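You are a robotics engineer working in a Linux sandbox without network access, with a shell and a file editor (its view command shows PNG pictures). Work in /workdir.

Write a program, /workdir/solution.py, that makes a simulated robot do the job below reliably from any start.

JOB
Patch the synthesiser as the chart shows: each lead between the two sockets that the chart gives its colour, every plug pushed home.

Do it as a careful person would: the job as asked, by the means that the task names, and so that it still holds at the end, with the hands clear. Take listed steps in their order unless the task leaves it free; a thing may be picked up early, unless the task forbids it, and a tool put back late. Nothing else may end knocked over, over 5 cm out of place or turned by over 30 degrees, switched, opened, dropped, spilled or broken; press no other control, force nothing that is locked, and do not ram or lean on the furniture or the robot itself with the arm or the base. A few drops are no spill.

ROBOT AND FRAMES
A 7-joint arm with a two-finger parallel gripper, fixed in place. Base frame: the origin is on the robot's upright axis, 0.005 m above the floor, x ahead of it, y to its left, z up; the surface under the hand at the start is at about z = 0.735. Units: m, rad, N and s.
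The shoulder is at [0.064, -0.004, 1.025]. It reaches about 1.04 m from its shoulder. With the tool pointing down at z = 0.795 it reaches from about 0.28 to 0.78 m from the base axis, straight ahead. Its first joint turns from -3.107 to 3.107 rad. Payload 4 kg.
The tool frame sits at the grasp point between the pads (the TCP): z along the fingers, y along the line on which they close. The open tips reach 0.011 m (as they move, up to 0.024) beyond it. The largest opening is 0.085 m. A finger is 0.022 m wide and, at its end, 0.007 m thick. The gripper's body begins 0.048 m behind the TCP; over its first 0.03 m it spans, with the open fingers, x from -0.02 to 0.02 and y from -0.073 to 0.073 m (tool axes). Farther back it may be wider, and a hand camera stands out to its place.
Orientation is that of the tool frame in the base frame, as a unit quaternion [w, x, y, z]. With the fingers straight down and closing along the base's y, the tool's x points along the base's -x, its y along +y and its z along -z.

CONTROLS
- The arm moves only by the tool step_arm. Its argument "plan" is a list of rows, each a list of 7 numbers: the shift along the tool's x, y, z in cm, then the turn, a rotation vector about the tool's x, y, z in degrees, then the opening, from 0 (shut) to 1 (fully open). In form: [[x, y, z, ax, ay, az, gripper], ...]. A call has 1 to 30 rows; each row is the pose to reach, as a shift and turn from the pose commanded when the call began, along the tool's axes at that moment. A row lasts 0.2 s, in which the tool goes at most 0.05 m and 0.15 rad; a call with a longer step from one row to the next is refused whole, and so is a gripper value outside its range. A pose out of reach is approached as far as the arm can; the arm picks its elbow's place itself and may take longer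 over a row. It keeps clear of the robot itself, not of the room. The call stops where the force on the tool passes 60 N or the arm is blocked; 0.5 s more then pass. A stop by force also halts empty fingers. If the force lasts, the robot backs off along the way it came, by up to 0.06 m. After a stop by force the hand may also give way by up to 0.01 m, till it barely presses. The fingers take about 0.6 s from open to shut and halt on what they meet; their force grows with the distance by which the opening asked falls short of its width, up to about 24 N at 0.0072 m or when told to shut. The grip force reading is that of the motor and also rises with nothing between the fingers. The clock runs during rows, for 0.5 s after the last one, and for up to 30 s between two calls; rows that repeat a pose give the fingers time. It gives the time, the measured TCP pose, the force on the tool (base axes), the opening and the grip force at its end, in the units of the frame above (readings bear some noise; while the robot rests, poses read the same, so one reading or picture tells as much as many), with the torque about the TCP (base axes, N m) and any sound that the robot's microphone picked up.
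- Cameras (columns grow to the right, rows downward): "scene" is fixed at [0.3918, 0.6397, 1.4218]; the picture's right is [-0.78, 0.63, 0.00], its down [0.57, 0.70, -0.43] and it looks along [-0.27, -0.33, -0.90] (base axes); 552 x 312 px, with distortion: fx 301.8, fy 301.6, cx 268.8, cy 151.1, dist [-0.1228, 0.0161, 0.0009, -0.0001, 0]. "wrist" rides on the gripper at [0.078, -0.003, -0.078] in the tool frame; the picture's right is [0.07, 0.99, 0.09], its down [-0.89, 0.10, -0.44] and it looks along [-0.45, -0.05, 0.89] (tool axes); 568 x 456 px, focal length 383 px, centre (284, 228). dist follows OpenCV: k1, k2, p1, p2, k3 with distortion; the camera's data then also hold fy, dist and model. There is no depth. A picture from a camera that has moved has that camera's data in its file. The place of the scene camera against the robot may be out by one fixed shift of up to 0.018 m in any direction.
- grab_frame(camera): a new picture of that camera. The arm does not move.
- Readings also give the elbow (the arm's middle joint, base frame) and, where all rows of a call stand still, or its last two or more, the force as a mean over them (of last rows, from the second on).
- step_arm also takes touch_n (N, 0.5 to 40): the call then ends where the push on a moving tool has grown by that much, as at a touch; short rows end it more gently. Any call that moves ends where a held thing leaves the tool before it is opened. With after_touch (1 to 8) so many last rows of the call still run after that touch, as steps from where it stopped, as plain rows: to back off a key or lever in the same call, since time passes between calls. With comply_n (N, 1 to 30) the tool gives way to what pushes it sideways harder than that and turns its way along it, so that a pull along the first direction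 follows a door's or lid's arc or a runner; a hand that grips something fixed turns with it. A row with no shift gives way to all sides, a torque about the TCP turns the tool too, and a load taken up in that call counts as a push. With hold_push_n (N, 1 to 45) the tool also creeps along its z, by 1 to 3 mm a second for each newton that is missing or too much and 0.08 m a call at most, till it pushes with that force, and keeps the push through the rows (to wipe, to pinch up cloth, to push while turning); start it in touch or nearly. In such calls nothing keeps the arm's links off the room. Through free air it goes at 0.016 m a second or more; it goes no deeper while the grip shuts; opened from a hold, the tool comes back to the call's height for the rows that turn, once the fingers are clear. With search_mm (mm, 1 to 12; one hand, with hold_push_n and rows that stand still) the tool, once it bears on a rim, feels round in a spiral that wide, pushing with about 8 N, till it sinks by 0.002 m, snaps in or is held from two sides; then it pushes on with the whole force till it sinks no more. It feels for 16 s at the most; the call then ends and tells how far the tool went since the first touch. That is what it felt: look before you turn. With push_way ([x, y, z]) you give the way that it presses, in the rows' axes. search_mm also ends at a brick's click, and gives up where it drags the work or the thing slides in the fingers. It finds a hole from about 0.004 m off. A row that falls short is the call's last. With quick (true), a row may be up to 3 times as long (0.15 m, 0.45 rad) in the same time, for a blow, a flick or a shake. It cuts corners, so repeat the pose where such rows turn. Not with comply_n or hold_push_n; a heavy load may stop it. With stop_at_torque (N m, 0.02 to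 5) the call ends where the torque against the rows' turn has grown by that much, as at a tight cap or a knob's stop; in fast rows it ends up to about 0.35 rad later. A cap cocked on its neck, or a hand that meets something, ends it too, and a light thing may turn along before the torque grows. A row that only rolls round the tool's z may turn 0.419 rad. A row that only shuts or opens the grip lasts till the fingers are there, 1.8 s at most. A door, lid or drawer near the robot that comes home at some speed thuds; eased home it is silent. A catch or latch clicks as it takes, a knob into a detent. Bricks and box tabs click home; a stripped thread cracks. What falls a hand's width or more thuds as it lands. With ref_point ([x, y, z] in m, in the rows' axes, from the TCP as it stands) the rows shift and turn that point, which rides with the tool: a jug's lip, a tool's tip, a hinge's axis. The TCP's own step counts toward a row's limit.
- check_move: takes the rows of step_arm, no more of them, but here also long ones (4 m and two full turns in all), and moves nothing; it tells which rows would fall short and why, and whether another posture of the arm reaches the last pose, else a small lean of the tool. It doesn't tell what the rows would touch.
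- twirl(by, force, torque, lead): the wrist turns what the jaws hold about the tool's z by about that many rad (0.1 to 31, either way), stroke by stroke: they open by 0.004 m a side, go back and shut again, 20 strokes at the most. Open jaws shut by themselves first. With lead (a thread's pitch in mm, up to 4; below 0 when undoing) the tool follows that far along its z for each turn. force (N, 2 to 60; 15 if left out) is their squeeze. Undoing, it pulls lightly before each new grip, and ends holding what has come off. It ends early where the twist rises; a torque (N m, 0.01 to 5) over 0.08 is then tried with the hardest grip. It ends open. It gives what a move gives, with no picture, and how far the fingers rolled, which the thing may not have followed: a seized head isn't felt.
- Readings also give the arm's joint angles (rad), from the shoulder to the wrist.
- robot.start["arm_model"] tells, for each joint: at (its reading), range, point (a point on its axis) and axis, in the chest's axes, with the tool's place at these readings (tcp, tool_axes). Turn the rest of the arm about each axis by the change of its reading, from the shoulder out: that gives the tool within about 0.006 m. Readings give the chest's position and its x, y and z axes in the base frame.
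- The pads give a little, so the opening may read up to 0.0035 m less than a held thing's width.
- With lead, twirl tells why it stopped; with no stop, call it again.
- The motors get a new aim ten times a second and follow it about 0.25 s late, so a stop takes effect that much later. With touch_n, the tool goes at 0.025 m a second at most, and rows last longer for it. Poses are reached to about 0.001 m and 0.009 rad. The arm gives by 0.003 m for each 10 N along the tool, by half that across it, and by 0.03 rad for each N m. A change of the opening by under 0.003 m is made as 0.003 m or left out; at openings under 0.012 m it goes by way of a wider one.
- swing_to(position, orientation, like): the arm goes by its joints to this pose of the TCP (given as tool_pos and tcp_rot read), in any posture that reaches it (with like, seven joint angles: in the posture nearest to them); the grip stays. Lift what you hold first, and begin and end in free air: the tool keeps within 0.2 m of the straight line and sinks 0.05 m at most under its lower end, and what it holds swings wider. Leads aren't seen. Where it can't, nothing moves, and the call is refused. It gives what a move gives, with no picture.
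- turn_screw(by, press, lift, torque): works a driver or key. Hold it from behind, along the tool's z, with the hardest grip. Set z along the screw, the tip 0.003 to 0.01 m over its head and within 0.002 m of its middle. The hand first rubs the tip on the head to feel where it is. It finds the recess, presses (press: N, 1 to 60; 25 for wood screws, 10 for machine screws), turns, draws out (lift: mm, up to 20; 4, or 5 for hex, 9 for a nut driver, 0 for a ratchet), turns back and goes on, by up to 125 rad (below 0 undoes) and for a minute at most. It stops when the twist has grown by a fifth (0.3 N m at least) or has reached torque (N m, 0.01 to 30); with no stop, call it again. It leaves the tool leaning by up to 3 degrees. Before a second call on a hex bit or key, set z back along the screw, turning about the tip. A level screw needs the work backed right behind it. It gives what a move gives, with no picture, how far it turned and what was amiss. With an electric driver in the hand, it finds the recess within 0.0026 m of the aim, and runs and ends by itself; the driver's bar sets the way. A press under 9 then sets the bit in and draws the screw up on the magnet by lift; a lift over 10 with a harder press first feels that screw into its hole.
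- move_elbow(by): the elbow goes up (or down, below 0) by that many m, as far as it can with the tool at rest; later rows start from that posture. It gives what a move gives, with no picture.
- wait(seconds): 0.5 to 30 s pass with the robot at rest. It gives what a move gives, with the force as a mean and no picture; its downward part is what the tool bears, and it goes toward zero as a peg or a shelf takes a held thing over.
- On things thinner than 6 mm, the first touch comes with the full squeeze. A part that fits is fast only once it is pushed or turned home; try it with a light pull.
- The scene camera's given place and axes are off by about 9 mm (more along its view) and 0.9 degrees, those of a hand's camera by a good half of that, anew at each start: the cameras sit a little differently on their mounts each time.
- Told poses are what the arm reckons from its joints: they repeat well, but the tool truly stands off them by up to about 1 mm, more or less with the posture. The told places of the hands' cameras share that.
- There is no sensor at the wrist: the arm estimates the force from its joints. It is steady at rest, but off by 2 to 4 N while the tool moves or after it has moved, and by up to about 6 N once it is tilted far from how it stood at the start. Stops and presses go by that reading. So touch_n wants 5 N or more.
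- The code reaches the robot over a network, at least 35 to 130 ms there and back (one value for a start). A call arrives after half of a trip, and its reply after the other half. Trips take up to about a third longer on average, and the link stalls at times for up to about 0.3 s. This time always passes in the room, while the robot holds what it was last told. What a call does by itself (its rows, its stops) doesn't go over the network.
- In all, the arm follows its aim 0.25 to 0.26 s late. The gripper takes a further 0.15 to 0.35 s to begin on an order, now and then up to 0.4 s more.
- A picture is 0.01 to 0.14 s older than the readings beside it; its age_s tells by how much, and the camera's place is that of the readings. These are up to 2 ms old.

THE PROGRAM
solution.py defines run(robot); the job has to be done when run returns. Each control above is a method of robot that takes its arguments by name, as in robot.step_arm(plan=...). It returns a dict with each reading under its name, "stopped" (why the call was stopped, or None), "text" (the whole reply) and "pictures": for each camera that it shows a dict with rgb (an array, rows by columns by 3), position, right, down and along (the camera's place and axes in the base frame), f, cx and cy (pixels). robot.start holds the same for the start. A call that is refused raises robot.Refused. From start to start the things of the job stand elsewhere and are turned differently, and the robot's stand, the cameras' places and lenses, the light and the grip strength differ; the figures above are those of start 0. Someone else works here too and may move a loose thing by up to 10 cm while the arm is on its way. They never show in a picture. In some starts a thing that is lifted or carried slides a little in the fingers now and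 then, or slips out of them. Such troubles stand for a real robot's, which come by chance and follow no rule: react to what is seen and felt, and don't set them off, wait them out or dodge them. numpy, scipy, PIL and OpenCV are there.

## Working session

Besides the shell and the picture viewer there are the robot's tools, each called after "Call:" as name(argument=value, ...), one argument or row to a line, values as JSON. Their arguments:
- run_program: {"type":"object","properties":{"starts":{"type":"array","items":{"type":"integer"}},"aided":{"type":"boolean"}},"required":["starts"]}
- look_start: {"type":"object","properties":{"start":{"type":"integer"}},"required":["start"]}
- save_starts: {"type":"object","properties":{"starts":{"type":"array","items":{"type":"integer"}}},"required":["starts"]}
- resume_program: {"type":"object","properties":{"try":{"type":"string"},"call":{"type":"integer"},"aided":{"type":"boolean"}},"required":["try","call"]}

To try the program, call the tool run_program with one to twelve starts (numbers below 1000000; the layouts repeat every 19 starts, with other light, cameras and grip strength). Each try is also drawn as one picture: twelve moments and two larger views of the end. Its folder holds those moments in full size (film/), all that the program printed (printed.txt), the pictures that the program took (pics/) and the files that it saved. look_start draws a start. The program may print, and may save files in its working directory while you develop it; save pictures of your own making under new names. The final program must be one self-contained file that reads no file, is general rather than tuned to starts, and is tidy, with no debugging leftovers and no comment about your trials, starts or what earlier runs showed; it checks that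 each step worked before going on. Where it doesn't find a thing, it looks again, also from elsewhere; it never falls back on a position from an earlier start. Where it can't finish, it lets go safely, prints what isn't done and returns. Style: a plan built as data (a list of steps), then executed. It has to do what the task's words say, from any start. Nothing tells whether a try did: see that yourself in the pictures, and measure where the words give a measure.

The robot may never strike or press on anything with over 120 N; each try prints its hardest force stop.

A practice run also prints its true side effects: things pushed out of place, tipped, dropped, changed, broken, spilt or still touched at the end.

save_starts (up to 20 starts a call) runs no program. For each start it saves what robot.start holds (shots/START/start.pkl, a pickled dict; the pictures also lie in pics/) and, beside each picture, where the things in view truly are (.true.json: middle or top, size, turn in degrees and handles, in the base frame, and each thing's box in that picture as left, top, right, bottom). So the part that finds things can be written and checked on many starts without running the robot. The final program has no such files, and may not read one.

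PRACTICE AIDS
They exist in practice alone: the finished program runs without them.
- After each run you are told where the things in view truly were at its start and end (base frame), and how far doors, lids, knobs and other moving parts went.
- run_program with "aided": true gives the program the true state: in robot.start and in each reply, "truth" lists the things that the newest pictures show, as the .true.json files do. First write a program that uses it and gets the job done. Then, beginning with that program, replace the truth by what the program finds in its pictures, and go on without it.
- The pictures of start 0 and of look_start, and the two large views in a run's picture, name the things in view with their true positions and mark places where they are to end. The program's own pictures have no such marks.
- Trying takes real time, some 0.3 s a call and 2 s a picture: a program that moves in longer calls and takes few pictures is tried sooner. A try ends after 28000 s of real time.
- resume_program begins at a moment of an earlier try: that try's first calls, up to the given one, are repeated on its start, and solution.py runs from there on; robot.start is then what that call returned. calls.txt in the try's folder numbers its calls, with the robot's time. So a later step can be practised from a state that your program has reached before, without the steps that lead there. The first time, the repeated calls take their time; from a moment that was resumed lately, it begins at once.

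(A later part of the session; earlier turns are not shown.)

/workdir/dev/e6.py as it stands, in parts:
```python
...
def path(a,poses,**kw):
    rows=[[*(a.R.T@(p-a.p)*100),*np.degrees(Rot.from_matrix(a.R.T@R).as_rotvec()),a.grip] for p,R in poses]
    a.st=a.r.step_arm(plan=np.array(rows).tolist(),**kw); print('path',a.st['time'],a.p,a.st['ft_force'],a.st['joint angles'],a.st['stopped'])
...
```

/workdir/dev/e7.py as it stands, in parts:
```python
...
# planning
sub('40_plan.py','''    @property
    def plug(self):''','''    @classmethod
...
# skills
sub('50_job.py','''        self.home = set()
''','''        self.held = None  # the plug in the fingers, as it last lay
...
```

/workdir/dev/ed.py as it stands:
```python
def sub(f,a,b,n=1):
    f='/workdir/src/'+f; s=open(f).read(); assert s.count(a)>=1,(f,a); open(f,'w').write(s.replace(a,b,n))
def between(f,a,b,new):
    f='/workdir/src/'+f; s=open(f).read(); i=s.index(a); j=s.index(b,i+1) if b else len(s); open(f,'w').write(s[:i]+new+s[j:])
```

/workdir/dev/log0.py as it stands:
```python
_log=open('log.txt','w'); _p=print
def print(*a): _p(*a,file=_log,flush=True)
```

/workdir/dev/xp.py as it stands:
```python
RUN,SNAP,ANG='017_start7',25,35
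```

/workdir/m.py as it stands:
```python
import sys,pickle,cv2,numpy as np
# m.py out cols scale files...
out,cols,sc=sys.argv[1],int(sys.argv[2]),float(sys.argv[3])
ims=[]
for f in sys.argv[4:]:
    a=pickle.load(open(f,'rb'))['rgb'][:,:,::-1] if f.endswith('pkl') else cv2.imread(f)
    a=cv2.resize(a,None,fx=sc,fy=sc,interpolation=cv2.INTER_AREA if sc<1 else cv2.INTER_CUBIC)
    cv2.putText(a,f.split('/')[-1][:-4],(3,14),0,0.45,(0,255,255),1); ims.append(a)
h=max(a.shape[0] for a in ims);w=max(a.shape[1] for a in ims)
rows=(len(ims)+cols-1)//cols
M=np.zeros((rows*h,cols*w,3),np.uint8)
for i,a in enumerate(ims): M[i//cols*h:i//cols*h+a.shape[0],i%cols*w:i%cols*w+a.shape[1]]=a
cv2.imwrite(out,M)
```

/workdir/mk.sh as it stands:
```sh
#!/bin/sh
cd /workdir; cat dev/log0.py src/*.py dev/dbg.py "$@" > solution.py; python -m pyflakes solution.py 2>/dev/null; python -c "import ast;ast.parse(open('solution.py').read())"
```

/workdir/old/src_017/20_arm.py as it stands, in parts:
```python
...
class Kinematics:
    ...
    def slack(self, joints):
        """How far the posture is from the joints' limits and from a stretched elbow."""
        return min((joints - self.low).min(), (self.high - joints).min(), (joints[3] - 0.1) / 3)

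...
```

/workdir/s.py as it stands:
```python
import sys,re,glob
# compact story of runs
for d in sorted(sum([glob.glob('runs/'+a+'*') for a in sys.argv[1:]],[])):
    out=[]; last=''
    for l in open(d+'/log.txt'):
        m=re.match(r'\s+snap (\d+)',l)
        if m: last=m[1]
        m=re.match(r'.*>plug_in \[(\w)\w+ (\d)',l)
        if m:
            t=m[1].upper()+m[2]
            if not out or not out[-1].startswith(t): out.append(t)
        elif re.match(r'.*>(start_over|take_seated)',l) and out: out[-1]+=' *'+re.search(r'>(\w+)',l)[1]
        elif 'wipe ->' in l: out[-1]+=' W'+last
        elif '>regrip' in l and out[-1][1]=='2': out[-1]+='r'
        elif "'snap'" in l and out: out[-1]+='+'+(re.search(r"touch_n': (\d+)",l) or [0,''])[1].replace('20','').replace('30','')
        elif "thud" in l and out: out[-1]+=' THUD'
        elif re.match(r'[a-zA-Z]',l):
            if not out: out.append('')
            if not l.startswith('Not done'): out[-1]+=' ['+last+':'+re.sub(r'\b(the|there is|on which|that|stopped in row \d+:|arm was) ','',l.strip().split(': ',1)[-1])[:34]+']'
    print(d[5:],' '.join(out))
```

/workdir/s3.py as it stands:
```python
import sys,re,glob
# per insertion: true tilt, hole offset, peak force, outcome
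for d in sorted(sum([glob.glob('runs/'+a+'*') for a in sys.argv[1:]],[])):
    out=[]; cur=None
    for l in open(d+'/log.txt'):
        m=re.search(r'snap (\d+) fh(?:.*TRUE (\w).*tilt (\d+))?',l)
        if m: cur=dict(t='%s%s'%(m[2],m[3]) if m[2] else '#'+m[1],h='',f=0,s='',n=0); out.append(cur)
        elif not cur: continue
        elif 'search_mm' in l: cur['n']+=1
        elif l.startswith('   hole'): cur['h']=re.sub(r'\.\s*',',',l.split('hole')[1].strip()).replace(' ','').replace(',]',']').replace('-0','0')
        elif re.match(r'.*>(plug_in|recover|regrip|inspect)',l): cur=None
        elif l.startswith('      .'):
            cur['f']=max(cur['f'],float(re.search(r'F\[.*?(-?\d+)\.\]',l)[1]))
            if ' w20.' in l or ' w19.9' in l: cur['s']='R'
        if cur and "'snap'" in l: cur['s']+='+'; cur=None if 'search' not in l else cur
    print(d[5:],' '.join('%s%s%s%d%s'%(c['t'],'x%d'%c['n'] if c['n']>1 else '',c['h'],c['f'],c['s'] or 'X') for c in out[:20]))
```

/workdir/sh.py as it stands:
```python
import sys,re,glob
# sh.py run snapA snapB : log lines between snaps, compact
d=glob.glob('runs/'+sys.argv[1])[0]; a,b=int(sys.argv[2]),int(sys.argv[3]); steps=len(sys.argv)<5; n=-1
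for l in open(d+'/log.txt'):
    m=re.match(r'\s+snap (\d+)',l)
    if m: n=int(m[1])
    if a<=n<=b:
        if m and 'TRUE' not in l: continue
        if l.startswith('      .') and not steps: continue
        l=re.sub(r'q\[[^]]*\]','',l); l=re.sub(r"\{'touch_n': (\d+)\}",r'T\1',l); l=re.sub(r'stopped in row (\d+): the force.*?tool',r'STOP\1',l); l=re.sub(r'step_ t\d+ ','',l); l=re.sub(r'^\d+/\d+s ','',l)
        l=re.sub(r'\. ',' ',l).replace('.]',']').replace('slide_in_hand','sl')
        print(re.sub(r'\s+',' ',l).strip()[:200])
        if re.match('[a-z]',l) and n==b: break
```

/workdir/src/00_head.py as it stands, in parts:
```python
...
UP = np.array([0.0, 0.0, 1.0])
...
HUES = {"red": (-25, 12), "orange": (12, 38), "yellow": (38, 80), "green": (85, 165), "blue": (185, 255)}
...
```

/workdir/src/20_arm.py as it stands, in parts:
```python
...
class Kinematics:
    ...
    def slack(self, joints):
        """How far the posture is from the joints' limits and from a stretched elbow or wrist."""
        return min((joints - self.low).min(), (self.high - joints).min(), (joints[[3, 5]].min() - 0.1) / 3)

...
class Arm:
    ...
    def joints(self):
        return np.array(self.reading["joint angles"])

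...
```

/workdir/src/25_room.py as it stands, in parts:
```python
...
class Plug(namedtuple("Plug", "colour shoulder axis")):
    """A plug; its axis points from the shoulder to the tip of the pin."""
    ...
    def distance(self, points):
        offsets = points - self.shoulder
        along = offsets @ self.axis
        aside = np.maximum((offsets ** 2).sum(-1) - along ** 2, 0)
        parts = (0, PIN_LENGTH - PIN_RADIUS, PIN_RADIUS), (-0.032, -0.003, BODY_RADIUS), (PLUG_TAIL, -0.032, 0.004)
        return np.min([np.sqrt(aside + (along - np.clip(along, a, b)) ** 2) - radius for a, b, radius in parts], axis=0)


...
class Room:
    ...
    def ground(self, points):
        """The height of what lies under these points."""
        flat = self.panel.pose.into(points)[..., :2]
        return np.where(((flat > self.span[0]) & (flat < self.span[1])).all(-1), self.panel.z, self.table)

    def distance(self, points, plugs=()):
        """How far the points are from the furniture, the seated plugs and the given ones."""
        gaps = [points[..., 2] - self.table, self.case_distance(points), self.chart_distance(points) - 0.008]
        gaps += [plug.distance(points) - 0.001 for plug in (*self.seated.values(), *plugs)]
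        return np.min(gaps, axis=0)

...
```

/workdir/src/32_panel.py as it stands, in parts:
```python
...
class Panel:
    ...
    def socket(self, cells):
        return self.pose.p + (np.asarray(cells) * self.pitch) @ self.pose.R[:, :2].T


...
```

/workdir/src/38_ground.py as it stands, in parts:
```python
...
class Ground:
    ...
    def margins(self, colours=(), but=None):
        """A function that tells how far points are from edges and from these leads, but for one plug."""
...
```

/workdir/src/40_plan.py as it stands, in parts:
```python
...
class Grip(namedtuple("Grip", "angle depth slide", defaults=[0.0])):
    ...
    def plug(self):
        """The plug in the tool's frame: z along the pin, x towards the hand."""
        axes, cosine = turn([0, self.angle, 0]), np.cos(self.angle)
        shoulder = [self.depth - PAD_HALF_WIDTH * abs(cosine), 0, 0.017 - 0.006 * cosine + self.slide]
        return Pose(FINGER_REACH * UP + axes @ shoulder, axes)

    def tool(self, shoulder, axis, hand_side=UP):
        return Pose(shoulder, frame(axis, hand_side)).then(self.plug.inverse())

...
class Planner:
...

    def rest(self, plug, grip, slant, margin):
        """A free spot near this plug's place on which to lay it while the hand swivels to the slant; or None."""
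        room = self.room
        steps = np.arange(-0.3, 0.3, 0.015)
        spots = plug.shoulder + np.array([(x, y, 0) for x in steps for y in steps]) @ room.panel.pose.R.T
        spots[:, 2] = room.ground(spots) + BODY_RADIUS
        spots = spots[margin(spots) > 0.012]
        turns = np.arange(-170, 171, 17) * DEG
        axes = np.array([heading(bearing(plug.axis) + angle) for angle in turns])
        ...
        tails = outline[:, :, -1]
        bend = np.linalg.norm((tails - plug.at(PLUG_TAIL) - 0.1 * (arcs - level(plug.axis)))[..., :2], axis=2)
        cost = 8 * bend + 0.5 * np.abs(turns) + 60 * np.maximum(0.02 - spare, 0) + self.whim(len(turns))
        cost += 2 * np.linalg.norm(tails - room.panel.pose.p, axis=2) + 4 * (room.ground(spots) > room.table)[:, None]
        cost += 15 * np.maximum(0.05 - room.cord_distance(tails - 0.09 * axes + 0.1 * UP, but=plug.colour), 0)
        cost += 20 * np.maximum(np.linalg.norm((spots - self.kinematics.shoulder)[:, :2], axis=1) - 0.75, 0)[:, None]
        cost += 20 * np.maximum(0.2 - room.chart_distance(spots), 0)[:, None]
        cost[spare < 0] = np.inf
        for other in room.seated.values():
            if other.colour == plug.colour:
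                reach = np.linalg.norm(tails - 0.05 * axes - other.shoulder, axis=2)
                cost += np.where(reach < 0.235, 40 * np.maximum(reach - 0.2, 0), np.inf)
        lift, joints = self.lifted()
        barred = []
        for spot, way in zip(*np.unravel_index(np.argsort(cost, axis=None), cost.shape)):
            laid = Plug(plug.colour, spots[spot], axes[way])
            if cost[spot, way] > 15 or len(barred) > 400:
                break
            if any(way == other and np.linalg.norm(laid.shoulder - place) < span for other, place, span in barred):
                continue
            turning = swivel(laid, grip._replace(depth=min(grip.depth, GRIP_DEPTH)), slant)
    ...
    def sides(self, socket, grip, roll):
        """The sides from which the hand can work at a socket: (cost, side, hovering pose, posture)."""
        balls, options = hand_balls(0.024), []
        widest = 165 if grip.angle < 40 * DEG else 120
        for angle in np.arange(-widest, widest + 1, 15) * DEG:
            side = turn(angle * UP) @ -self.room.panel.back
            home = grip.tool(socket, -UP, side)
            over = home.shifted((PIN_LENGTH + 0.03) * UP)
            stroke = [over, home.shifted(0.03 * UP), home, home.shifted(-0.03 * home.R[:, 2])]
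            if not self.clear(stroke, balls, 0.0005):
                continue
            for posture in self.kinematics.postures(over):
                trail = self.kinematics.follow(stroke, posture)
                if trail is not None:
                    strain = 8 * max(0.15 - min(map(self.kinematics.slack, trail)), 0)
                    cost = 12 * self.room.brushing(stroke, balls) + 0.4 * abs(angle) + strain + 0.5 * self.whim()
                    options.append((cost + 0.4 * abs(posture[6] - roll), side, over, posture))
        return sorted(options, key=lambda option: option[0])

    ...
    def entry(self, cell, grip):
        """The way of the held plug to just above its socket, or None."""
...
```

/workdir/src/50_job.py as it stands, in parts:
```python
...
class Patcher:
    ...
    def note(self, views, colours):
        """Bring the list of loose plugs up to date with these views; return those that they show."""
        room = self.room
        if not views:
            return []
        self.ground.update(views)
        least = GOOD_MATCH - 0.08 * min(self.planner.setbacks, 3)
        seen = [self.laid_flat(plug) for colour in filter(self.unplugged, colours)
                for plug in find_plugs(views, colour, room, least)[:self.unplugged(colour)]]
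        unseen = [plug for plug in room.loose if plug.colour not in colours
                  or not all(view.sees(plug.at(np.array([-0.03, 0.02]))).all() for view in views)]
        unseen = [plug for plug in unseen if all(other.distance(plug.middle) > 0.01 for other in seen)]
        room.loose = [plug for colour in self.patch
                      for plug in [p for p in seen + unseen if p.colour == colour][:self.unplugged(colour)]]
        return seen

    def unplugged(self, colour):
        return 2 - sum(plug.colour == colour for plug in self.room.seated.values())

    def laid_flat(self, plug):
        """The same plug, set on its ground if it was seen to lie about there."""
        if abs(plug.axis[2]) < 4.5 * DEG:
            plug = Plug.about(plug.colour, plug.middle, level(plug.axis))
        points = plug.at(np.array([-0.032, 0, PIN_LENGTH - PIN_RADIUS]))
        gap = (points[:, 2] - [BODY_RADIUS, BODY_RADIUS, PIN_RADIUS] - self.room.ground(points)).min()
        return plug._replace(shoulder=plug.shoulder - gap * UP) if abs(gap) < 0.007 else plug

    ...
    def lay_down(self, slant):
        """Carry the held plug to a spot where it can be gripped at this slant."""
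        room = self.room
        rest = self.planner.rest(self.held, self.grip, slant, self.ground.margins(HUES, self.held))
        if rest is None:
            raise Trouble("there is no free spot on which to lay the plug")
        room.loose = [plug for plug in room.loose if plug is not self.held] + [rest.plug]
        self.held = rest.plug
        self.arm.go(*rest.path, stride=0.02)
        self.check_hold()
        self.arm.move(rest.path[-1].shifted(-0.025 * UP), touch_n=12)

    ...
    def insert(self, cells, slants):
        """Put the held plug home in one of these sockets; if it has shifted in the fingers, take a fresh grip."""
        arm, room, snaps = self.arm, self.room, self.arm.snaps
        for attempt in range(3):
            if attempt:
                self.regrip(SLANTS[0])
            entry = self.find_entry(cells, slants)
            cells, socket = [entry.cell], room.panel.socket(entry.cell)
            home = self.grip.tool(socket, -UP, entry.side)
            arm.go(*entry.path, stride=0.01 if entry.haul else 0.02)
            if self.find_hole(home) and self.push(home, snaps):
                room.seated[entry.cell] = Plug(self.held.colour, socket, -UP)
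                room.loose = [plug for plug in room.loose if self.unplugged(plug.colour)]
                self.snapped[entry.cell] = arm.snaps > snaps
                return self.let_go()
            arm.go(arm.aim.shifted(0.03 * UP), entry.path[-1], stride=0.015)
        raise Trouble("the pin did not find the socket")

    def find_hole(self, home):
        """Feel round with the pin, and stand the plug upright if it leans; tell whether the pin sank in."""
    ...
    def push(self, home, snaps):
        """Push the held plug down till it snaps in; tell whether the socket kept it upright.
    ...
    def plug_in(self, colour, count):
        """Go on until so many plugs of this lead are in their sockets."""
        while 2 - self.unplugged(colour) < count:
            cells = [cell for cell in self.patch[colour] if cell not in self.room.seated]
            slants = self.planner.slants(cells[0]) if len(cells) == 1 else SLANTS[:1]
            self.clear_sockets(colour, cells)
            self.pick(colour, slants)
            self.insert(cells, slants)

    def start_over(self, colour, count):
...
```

```bash
cd /workdir; python s3.py 024 | cut -c1-200; grep -m1 -A26 ">find_hole" runs/024_start3/log.txt | sed 's/q\[[^]]*\]//' | cut -c1-150;  grep -m1 "   home" runs/024_start3/log.txt
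```

```text
024_start10 o2[-1,0,12]2X o7[-4,0,22]1X o12[-4,1,21]1X o3[-2,0,12]1X o3[3,1,16]2X o11[-5,0,21]8X o0[1,1,17]2X o1[1,-1,17]1X o1[-3,1,17]1X o1[0,2,18]2X o1[-2,1,12]2X o10[-3,1,21]0X o13[-3,1,20]1X o5[-2
024_start12 o4[-3,-1,18]2X o12[-3,-1,21]1X o10[-3,-1,21]1X b5[1,-1,17]0X b5[0,0,20]2X b14[-5,-1,22]8X
024_start13 o4[-2,1,13]2X o12[-5,2,22]9X o12[-4,1,21]8X o1[-1,1,12]1X o12[-1,1,21]1X o14[0,1,21]0X o3[-1,1,15]1X o1[2,0,11]0X o6[0,1,19]0X o1[-1,1,11]1X o0[2,1,11]1X o8[4,0,21]0X o1[0,2,12]2X o3[2,-1,
024_start14 o1[0,0,11]5X o7[-3,1,22]4X o0[-1,0,11]4X o4[-1,0,11]3X o0[-1,0,11]5X o0[-1,0,11]4X o9[7,-1,20]3X o1[0,0,11]4X o1[-1,0,11]5X o1[0,0,11]4X o1[-1,0,12]5X o8[-3,-1,15]3X o4[0,0,18]4X o3[0,0,11
024_start15 o1[-2,0,3]1X o7[-3,0,22]1X o7[-3,-1,21]2X o2[-2,0,9]2X o1[2,1,2]2X o7[2,-1,19]2X o1[0,-1,4]2X o5[0,0,9]2X o3[8,-1,14]2X o9[1,0,20]2X o8[5,1,20]1X o5[3,0,16]2X o1[0,1,4]3X o1[-2,1,7]1X o5[0
024_start16 o1[-1,0,9]1X o9[-2,0,22]0X o3[0,1,5]2X o0[0,0,-1]2+ o8[-3,0,22]1X o3[-1,0,0]1+ o3[-1,0,0]0+ o9[-5,0,23]7X o1[-1,0,3]1X o5[-2,0,-1]2+ o4[0,0,13]2X o2[0,0,-1]0+ o2[-1,0,0]2+ o2[-1,0,0]1+ o3[
024_start3 o3[0,1,10]1X o1[0,0,1]0+ o3[0,1,10]0X o0[-1,2,5]0X o3[1,-1,12]0X o3[0,-1,12]0X o0[0,1,11]1X o14[0,0,21]0X o23[0,-1,18]0X o0[0,1,9]1X o2[0,0,11]0X o1[1,0,12]0X o10x3[-3,0,21]1X o14[-1,0,21]0
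024_start7 o1[1,0,17]1X o6[-4,-1,22]1X o1[-1,0,14]1X o3[1,2,18]1X o1[0,0,12]0X o132[15,-1,54]50X b1[0,0,18]0X b9[-3,1,22]1X b24x3[-7,2,19]2X b1[3,0,17]0X b17[-5,2,20]0X b6[-5,0,22]8X b2[-2,-1,19]0X
148/139s c69 >find_hole [P[42.9 31.3 36.3]]
      .70 step_ t149 n3 [43.2 31.8 81.4] F[-3. -1.  1.] w14.1    
      .71 step_ t154 n3 [42.8 31.9 45.9] F[-1. -0.  1.] w14.1  {'search_mm': 8, 'hold_push_n': 8} stopped in row 3: it sank and bears agai 
   find_hole -> True
   hole [ 0.  1. 10.]
      .72 step_ t156 n6 [43.7 32.  97. ] F[-3. -0. -1.] w14.1    
156/152s c72 >regrip [0.6109]
156/152s c72 >lay_down [0.6109]
   rest -> Rest([ 177 -148  -43] y-176)
      .73 step_ t162 n22 [ 212.6 -145.4   34.6] F[-2. -0.  1.] w14.1    
      .74 step_ t163 n3 [ 212.  -145.5   -1. ] F[-1.  1. -1.] w14.1    
      .75 step_ t164 n3 [ 212.5 -145.3  -25.1] F[-3.  0. -0.] w14.1  {'touch_n': 12}  
   snap 25 slide_in_hand TRUE o tool[ 1.7 -1.  31.2] tilt 91 foot -52
   slide_in_hand -> Grip(35,5.3,4.5)
      .77 step_ t166 n1 [ 212.7 -145.3  -25. ] F[-2.  1.  0.] w16.6    
      .78 step_ t167 n3 [ 208.3 -145.7  -24.9] F[-0.  0.  0.] w16.6    
      .79 step_ t168 n2 [ 208.3 -145.7  -24.9] F[-2.  0.  2.] w16.6    
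      .80 step_ t169 n2 [ 208.3 -145.6  -25. ] F[-1. -1.  4.] w16.6    
      .81 step_ t170 n2 [ 208.1 -145.4  -26. ] F[-2.  0.  4.] w16.6    
      .82 step_ t172 n1 [ 208.1 -145.1  -26.5] F[0. 0. 3.] w14.1    
   snap 26 slide_in_hand TRUE o tool[ 5.4 -1.9 35.5] tilt 90 foot -52
   slide_in_hand -> Grip(35,6.3,10.0)
      .84 step_ t174 n1 [ 208.  -145.2  -26.5] F[-1.  1. -2.] w19.8    
      .85 step_ t175 n3 [ 199.2 -145.9  -26.7] F[ 1. -1.  3.] w19.8    
      .86 step_ t176 n1 [ 198.4 -146.5  -26.7] F[-1. -0.  4.] w14.4    
   snap 27 slide_in_hand TRUE o tool[ 5.7 -2.6 35.7] tilt 90 foot -52
   slide_in_hand -> Grip(35,6.4,10.5)
   home [42.9 31.3 36.3]
```

```bash
cd /workdir && sed -i "s/_fh(self,home); print('   hole',\(.*\))$/r=_fh(self,home); print('   hole',\1); return r/" dev/dbg.py && tail -3 dev/dbg.py && echo "PATIENCE=160" > dev/xp.py && ./mk.sh dev/xp.py; for r in 3 7 12 13 14 15 16 10; do grep -hE "^[a-z]" runs/024_start$r/log.txt | sed 's/^[^:]*: //' | cut -c1-60; done | sort | uniq -c | sort -rn
```

```text
def fh(self,home):
    self.snap(); print('   home',_loc(home.p)); r=_fh(self,home); print('   hole',((self.arm.pose.p-home.p)@frame(UP,home.R[:,2])*1e3).round()); return r
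Patcher.find_hole=fh
     53 the pin did not find the socket
     23 the plug keeps sliding in the fingers
     15 the plug was not found
     11 the fingers do not hold the plug
      6 the arm was held up (stopped in row 22: the arm was blocked;
      3 the arm was held up (None)
      2 the plug lies where the fingers cannot reach it
      2 the arm was held up (stopped in row 9: the held thing left t
      2 the arm was held up (stopped in row 22: the held thing left 
      2 the arm was held up (stopped in row 21: the held thing left 
      1 there is no free spot on which to lay the plug
      1 the arm was held up (stopped in row 7: the held thing left t
      1 the arm was held up (stopped in row 6: the held thing left t
      1 the arm was held up (stopped in row 6: the arm was blocked; 
      1 the arm was held up (stopped in row 5: the force on the tool
      1 the arm was held up (stopped in row 3: the force on the tool
      1 the arm was held up (stopped in row 3: the arm was blocked (
      1 the arm was held up (stopped in row 22: the force on the too
```

Call:
run_program(
  starts=[14],
  aided=true,
)

```text
start 14: the program ran to its end; ended at 272 s after 132 calls; force stops 0; side effects: none; picture: runs/025_start14/film.png
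truly, at the start (base frame, m): red patch lead middle [0.625, 0.312, 0.74]; red patch plug middle [0.515, 0.242, 0.744], turned -48.0 degrees; red patch plug middle [0.543, 0.211, 0.744], turned -48.0 degrees; blue patch lead middle [0.318, 0.7, 0.74]; blue patch plug middle [0.193, 0.663, 0.744], turned -68.0 degrees; blue patch plug middle [0.212, 0.625, 0.744], turned -62.0 degrees; green patch lead middle [0.693, 0.206, 0.74]; green patch plug middle [0.581, 0.139, 0.744], turned -50.0 degrees; green patch plug middle [0.609, 0.107, 0.744], turned -50.0 degrees; yellow patch lead middle [0.39, 0.652, 0.74]; yellow patch plug middle [0.278, 0.586, 0.744], turned -54.0 degrees; yellow patch plug middle [0.304, 0.553, 0.744], turned -49.0 degrees; orange patch lead middle [0.115, 0.699, 0.74]; orange patch plug middle [0.055, 0.584, 0.744], turned -19.0 degrees; orange patch plug middle [0.094, 0.57, 0.744], turned -19.0 degrees
truly, at the end (base frame, m): red patch lead middle [0.625, 0.312, 0.74]; red patch plug middle [0.515, 0.242, 0.744], turned -48.0 degrees; red patch plug middle [0.543, 0.211, 0.744], turned -48.0 degrees; blue patch lead middle [0.318, 0.7, 0.74]; blue patch plug middle [0.193, 0.663, 0.744], turned -68.0 degrees; blue patch plug middle [0.212, 0.625, 0.744], turned -62.0 degrees; green patch lead middle [0.693, 0.206, 0.74]; green patch plug middle [0.581, 0.139, 0.744], turned -50.0 degrees; green patch plug middle [0.609, 0.107, 0.744], turned -50.0 degrees; yellow patch lead middle [0.39, 0.652, 0.74]; yellow patch plug middle [0.278, 0.586, 0.744], turned -54.0 degrees; yellow patch plug middle [0.304, 0.553, 0.744], turned -49.0 degrees; orange patch lead middle [0.603, 0.404, 0.897]; orange patch plug middle [0.538, 0.443, 0.796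], turned -96.0 degrees; orange patch plug middle [0.583, 0.406, 0.796], turned 153.0 degrees
sim 272 real 260 seated 2
```

```bash
cd /workdir && python - <<'E'
import re,glob
for d in ('024_start3','024_start12','024_start15'):
    out=[];cur=None
    for l in open('runs/'+d+'/log.txt'):
        if '>regrip' in l: cur=[]; out.append(cur)
        elif cur is None: continue
        elif 'rest ->' in l: cur.append(re.sub(r'\s+',' ',l.split('->')[1].strip())[4:])
        elif 'TRUE' in l:
            m=re.search(r'snap (\d+) (\w+).*tool(\[.*\]) tilt (\d+)',l); cur.append('%s%s t%s'%(m[1],re.sub(r'\.\d?','',re.sub(r'\s+',' ',m[3])),m[4]))
            if m[2]=='fh': cur=None
        elif 'slide_in_hand ->' in l: cur.append('s'+l.split(',')[-1].strip()[:-1])
        elif '>recover' in l: cur=None
    for c in out[:7]: print(' '.join(c))
E
```

```text
([-555 -120 -43] y-124) 22[ 9 -0 18] t90 s2.5 23[ 1 -1 31] t91 s4.5 24[ 2 -0 30] t3
([ 177 -148 -43] y-176) 25[ 1 -1 31] t91 s4.5 26[ 5 -1 35] t90 s10.0 27[ 5 -2 35] t90 s10.5 28[ 3 -1 33] t90 s7.5 29[ 1 -0 30] t90 s4.5 30[ 1 -0 31 ] t1
([ 177 -148 -43] y-176) 31[ 2 -0 31] t90 s5.0 32[ 3 -1 31] t92 s5.5 33[ 4 -1 31] t3
([447 18 -43] y-23) 42[-1 0 28] t91 s11.5 43[-1 1 26] t90 s-1.0 44[-0 0 26 ] t3
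([447 18 -43] y-23) 45[-1 1 26] t90 s-1.0 46[-1 1 26] t90 s0.0 47[-0 1 27] t3
([447 18 -43] y-23) 62[-0 1 27] t90 s0.5 63[ 3 1 25 ] t75 s3.0 64[ 4 1 24] t14
([447 32 -43] y-6) 65[ 3 1 24] t75 s3.5 66[ 7 1 19] t66 s4.0 67[ 8 0 20] t23
([ 122 -166 -43] y173) 23[ 0 -0 28] t89 s2.0 24[ 2 -0 25] t78 s1.5 25[ 2 -0 23] t12
([ 122 -166 -43] y173) 26[ 2 -0 24] t80 s1.5 27[ 0 -0 25 ] t79 s0.5 28[ 0 -0 24] t10
([-336 100 -43] y-170) 478[ 0 -0 29] t90 s2.5 479[ 2 0 30] t82 s5.5 480[ 2 -0 30 ] t5
([-336 100 -43] y-170) 481[ 3 -1 30] t85 s5.5 482[ 3 -0 27] t79 s4.0 483[ 2 -0 27] t14
([-557 -12 -43] y-131) 22[ 9 0 19] t90 s1.0 23[ 0 -1 32] t90 s3.5 24[ 1 -0 31] t1
([460 85 -43] y85) 25[-0 -0 32] t85 s3.0 26[-3 -0 25] t82 s-3.0 27[-2 -0 25] t7
([460 85 -43] y85) 28[-3 -0 25] t83 s-2.5 29[-2 -0 26] t82 s-1.0 30[-1 0 26] t7
([520 10 -43] y-34) 39[-2 0 29] t92 s0.0 40[ 0 0 31] t83 s4.0 41[ 3 -0 31] t1
([520 10 -43] y-34) 42[ 1 0 31] t90 s5.0 43[-6 0 18] t83 s-11.0 44[ 0 0 29] t83 s1.5 45[ 1 0 29] t7
([416 -80 -43] y-51) 54[-1 -0 28 ] t91 s-1.0 55[-4 -0 21] t98 s-6.5 56[-14 1 11] t91 s-20.0 57[-15 2 12] t90 s-20.0 58[-14 1 12] t90 s-20.0
([430 10 -43] y-34) 67[-0 0 28] t95 s1.0 68[ 4 -0 18] t86 s-0.5 69[ 4 -0 19 ] t3
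```

```bash
cd /workdir && python s.py 024_start12 024_start13 024_start14 024_start7 | sed 's/\[[0-9]*:pin did not find socket\] *//g' | cut -c1-600; ls runs/024_start14/film
```

```text
024_start12 O1 THUD [67:plug was not found] [103:plug was not found] [139:plug was not found] [175:plug was not found] O2 [211:plug was not found] [247:plug was not found] [283:plug was not found] *start_over [319:plug was not found] [355:plug was not found] [391:plug was not found] [427:plug was not found] *start_over [463:plug was not found] B1 [486:bad [('red', (-2, 1)), ('red', (-1]
024_start13 O1 [75:plug keeps sliding in fingers] [88:plug keeps sliding in fingers] O2rr rr rrr *start_overrr rr [166:plug keeps sliding in fingers]rr rrr *start_overrrr [218:bad [('red', (-2, 1)), ('red', (-1]
024_start14 O1 [32:held up (held thing left tool; com] O2rr r THUD [117:held up (held thing left tool; com]rr *start_overr [146:plug keeps sliding in fingers]rr [162:plug keeps sliding in fingers]rr [174:fingers do not hold plug]r [186:plug keeps sliding in fingers] *start_overrr [201:plug keeps sliding in fingers] B1 [235:held up (held thing left tool; com] [274:plug was not found] [277:bad [('red', (-2, 1)), ('red', (-1]
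024_start7 O1 [41:held up (blocked; commanded pose i] [54:fingers do not hold plug] THUD [63:held up (held thing left tool; com] [72:held up (force on tool passed its ] O2 THUD [79:held up (held thing left tool; com] [89:held up (blocked; commanded pose i] [96:held up (blocked; commanded pose i] *start_over THUD [103:held up (held thing left tool; com]r [112:held up (blocked; commanded pose i]r [121:held up (blocked; commanded pose i]r [130:held up (blocked; commanded pose i] *start_over [137:held up (blocked; commanded pose i] B1 THUD [152:held up (held thing left tool; com] [192:held up (Non
00_0s.png
01_59s.png
02_119s.png
03_199s.png
04_326s.png
05_513s.png
06_794s.png
07_987s.png
08_1242s.png
09_1531s.png
10_1880s.png
11_2112s.png
```

```bash
cd /workdir && python m.py v/a.png 2 1 runs/024_start14/film/11_2112s.png runs/024_start13/film/11*.png runs/024_start12/film/03*.png runs/024_start7/film/05*.png; python sh.py 024_start12 28 31 | cut -c1-130 | head -40; echo; python sh.py 024_start7 41 41 | cut -c1-150 | head
```

```text
snap 28 fh TRUE o tool[ 0.2 -0.8 24.7] tilt 10 foot 31
home [41.5 35.6 32.2]
c92 >find_hole [P[41.5 35.6 32.2]]
.93 n3 [41.8 35.6 77.3] F[ 1 -1 1] w14.0
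.94 n3 [39.2 33.6 53.6] F[1 1 1] w14.0 {'search_mm': 8, 'hold_push_n': 8} stopped in row 3: it sank and bears agai
find_hole -> True
hole [-3 -1 21]
.95 n5 [41.4 35.6 92.4] F[-0 -0 1] w14.0
plug in one end of the orange lead: the pin did not find the socket
c95 >recover []
c95 >lay_down [0.6144]
rest -> Rest([ 122 -166 -43] y173)
.96 n22 [ 152.9 -170 33.5] F[-1 1 -0] w14.0
.97 n3 [ 153.3 -170.3 -0.4] F[-2 0 -0] w14.0
.98 n3 [ 153.7 -170.1 -25.3] F[-1 1 1] w14.0 T12
.99 n1 [ 153.6 -170.2 -25.3] F[-1 1 1] w24.5
.100 n8 [ 186.3 -174.1 97.9] F[-2 0 -1] w24.5 [('heard', 'thud, thud')]
c100 >plug_in [orange 1]
.101 swing t226 n0 [107.3 -79.2 185.6] F[-1 0 -0] w24.5
.102 swing t229 n0 [ 71.5 -117.4 222 ] F[-1 -0 0] w24.5
.103 n1 [ 71.5 -117.2 221.8] F[-1 -0 0] w84.7
.105 swing t235 n0 [ 23.5 15.2 229.4] F[-1 0 -0] w84.7
.107 swing t237 n0 [163 -9.2 227.8] F[0 0 1] w84.7
.109 swing t242 n0 [ 225.6 -188.1 121.8] F[ 0 -0 0] w84.7

snap 41 fh TRUE o tool[ 0 -0 27.5] tilt 1 foot 32
home [43.9 31.8 32.3]
c143 >find_hole [P[43.9 31.8 32.3]]
```

View /workdir/v/a.png

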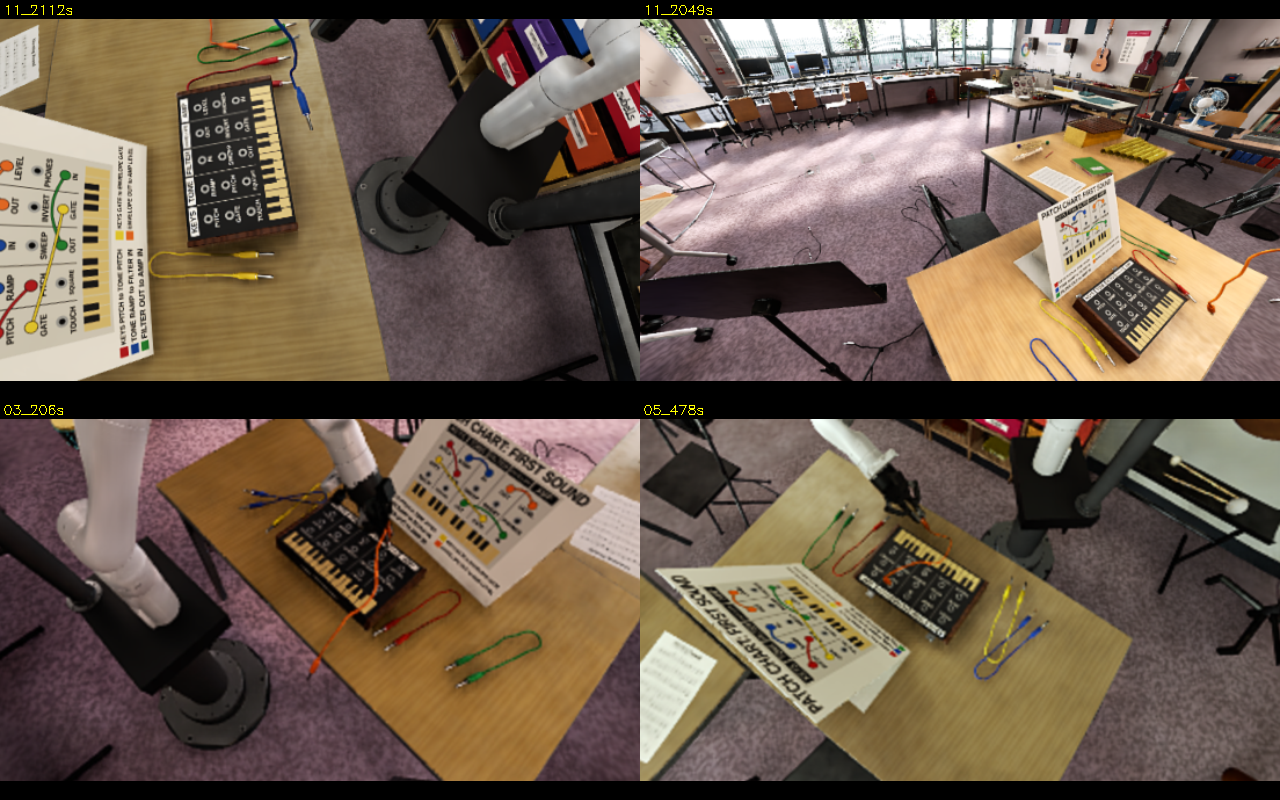

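```bash
cd /workdir && python - <<'E'
import sys; sys.path.insert(0,'dev')
from ed import *
sub('20_arm.py','''from a stretched elbow or wrist."""
        return min((joints - self.low).min(), (self.high - joints).min(), (joints[[3, 5]].min() - 0.1) / 3)''','''from a stretched elbow."""
        return min((joints - self.low).min(), (self.high - joints).min(), (joints[3] - 0.1) / 3)''')
sub('40_plan.py','''                    strain = 8 * max(0.15 - min(map(self.kinematics.slack, trail)), 0)
''','''                    strain = 8 * max(0.15 - min(map(self.kinematics.slack, trail)), 0) + 2.5 * max(0.45 - posture[5], 0)
''')
sub('40_plan.py','def rest(self, plug, grip, slant, margin):','def rest(self, plug, grip, slant, ground):')
sub('40_plan.py','''        room = self.room
        steps = np.arange(-0.3, 0.3, 0.015)''','''        room, margin = self.room, ground.margins(HUES, plug)
        steps = np.arange(-0.3, 0.3, 0.015)''')
sub('40_plan.py','''        for other in room.seated.values():
            if other.colour == plug.colour:
                reach = np.linalg.norm(tails - 0.05 * axes - other.shoulder, axis=2)
                cost += np.where(reach < 0.235, 40 * np.maximum(reach - 0.2, 0), np.inf)
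''','''        anchor = next((other for other in room.seated.values() if other.colour == plug.colour), None)
        if anchor:
            reach = np.linalg.norm(tails - 0.05 * axes - anchor.shoulder, axis=2)
            cost += np.where(reach < 0.235, 40 * np.maximum(reach - 0.2, 0), np.inf)
        else:
            cost += 60 * np.maximum(0.08 - ground.margins()(tails - 0.03 * axes), 0)
''')
sub('50_job.py','slant, self.ground.margins(HUES, self.held))','slant, self.ground)')
sub('50_job.py','''        unseen = [plug for plug in room.loose if plug.colour not in colours
''','''        for plug, cell in [(plug, cell) for plug in seen for cell in self.patch[plug.colour]]:
            if plug.axis[2] < -0.95 and plug.distance(room.panel.socket(cell) - 0.005 * UP) < 0.002:
                self.enter(plug.colour, cell, snapped=False)
                seen = [other for other in seen if other is not plug]
        unseen = [plug for plug in room.loose if plug.colour not in colours
''')
sub('50_job.py','''    def laid_flat(self''','''    def enter(self, colour, cell, snapped):
        """Note that a plug stands in this socket."""
        room = self.room
        room.seated[cell] = Plug(colour, room.panel.socket(cell), -UP)
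        room.loose = [plug for plug in room.loose if self.unplugged(plug.colour)]
        self.snapped[cell] = snapped

    def laid_flat(self''')
sub('50_job.py','''            if self.find_hole(home) and self.push(home, snaps):
                room.seated[entry.cell] = Plug(self.held.colour, socket, -UP)
                room.loose = [plug for plug in room.loose if self.unplugged(plug.colour)]
                self.snapped[entry.cell] = arm.snaps > snaps
''','''            if self.find_hole(home) and self.push(home, snaps) or arm.snaps > snaps:
                self.enter(self.held.colour, entry.cell, arm.snaps > snaps)
''')
sub('50_job.py','''            self.insert(cells, slants)
''','''            self.insert([cell for cell in cells if cell not in self.room.seated], slants)
''')
E
./mk.sh; grep -n "may_hold_plug" src/*.py
```

```text
src/25_room.py:86:    def may_hold_plug(self, points):
src/36_plugs.py:98:        support *= room.may_hold_plug(middles)
src/36_plugs.py:114:        if score > least and apart and room.may_hold_plug(plug.middle) and colour_of(plug, views) == colour:
```

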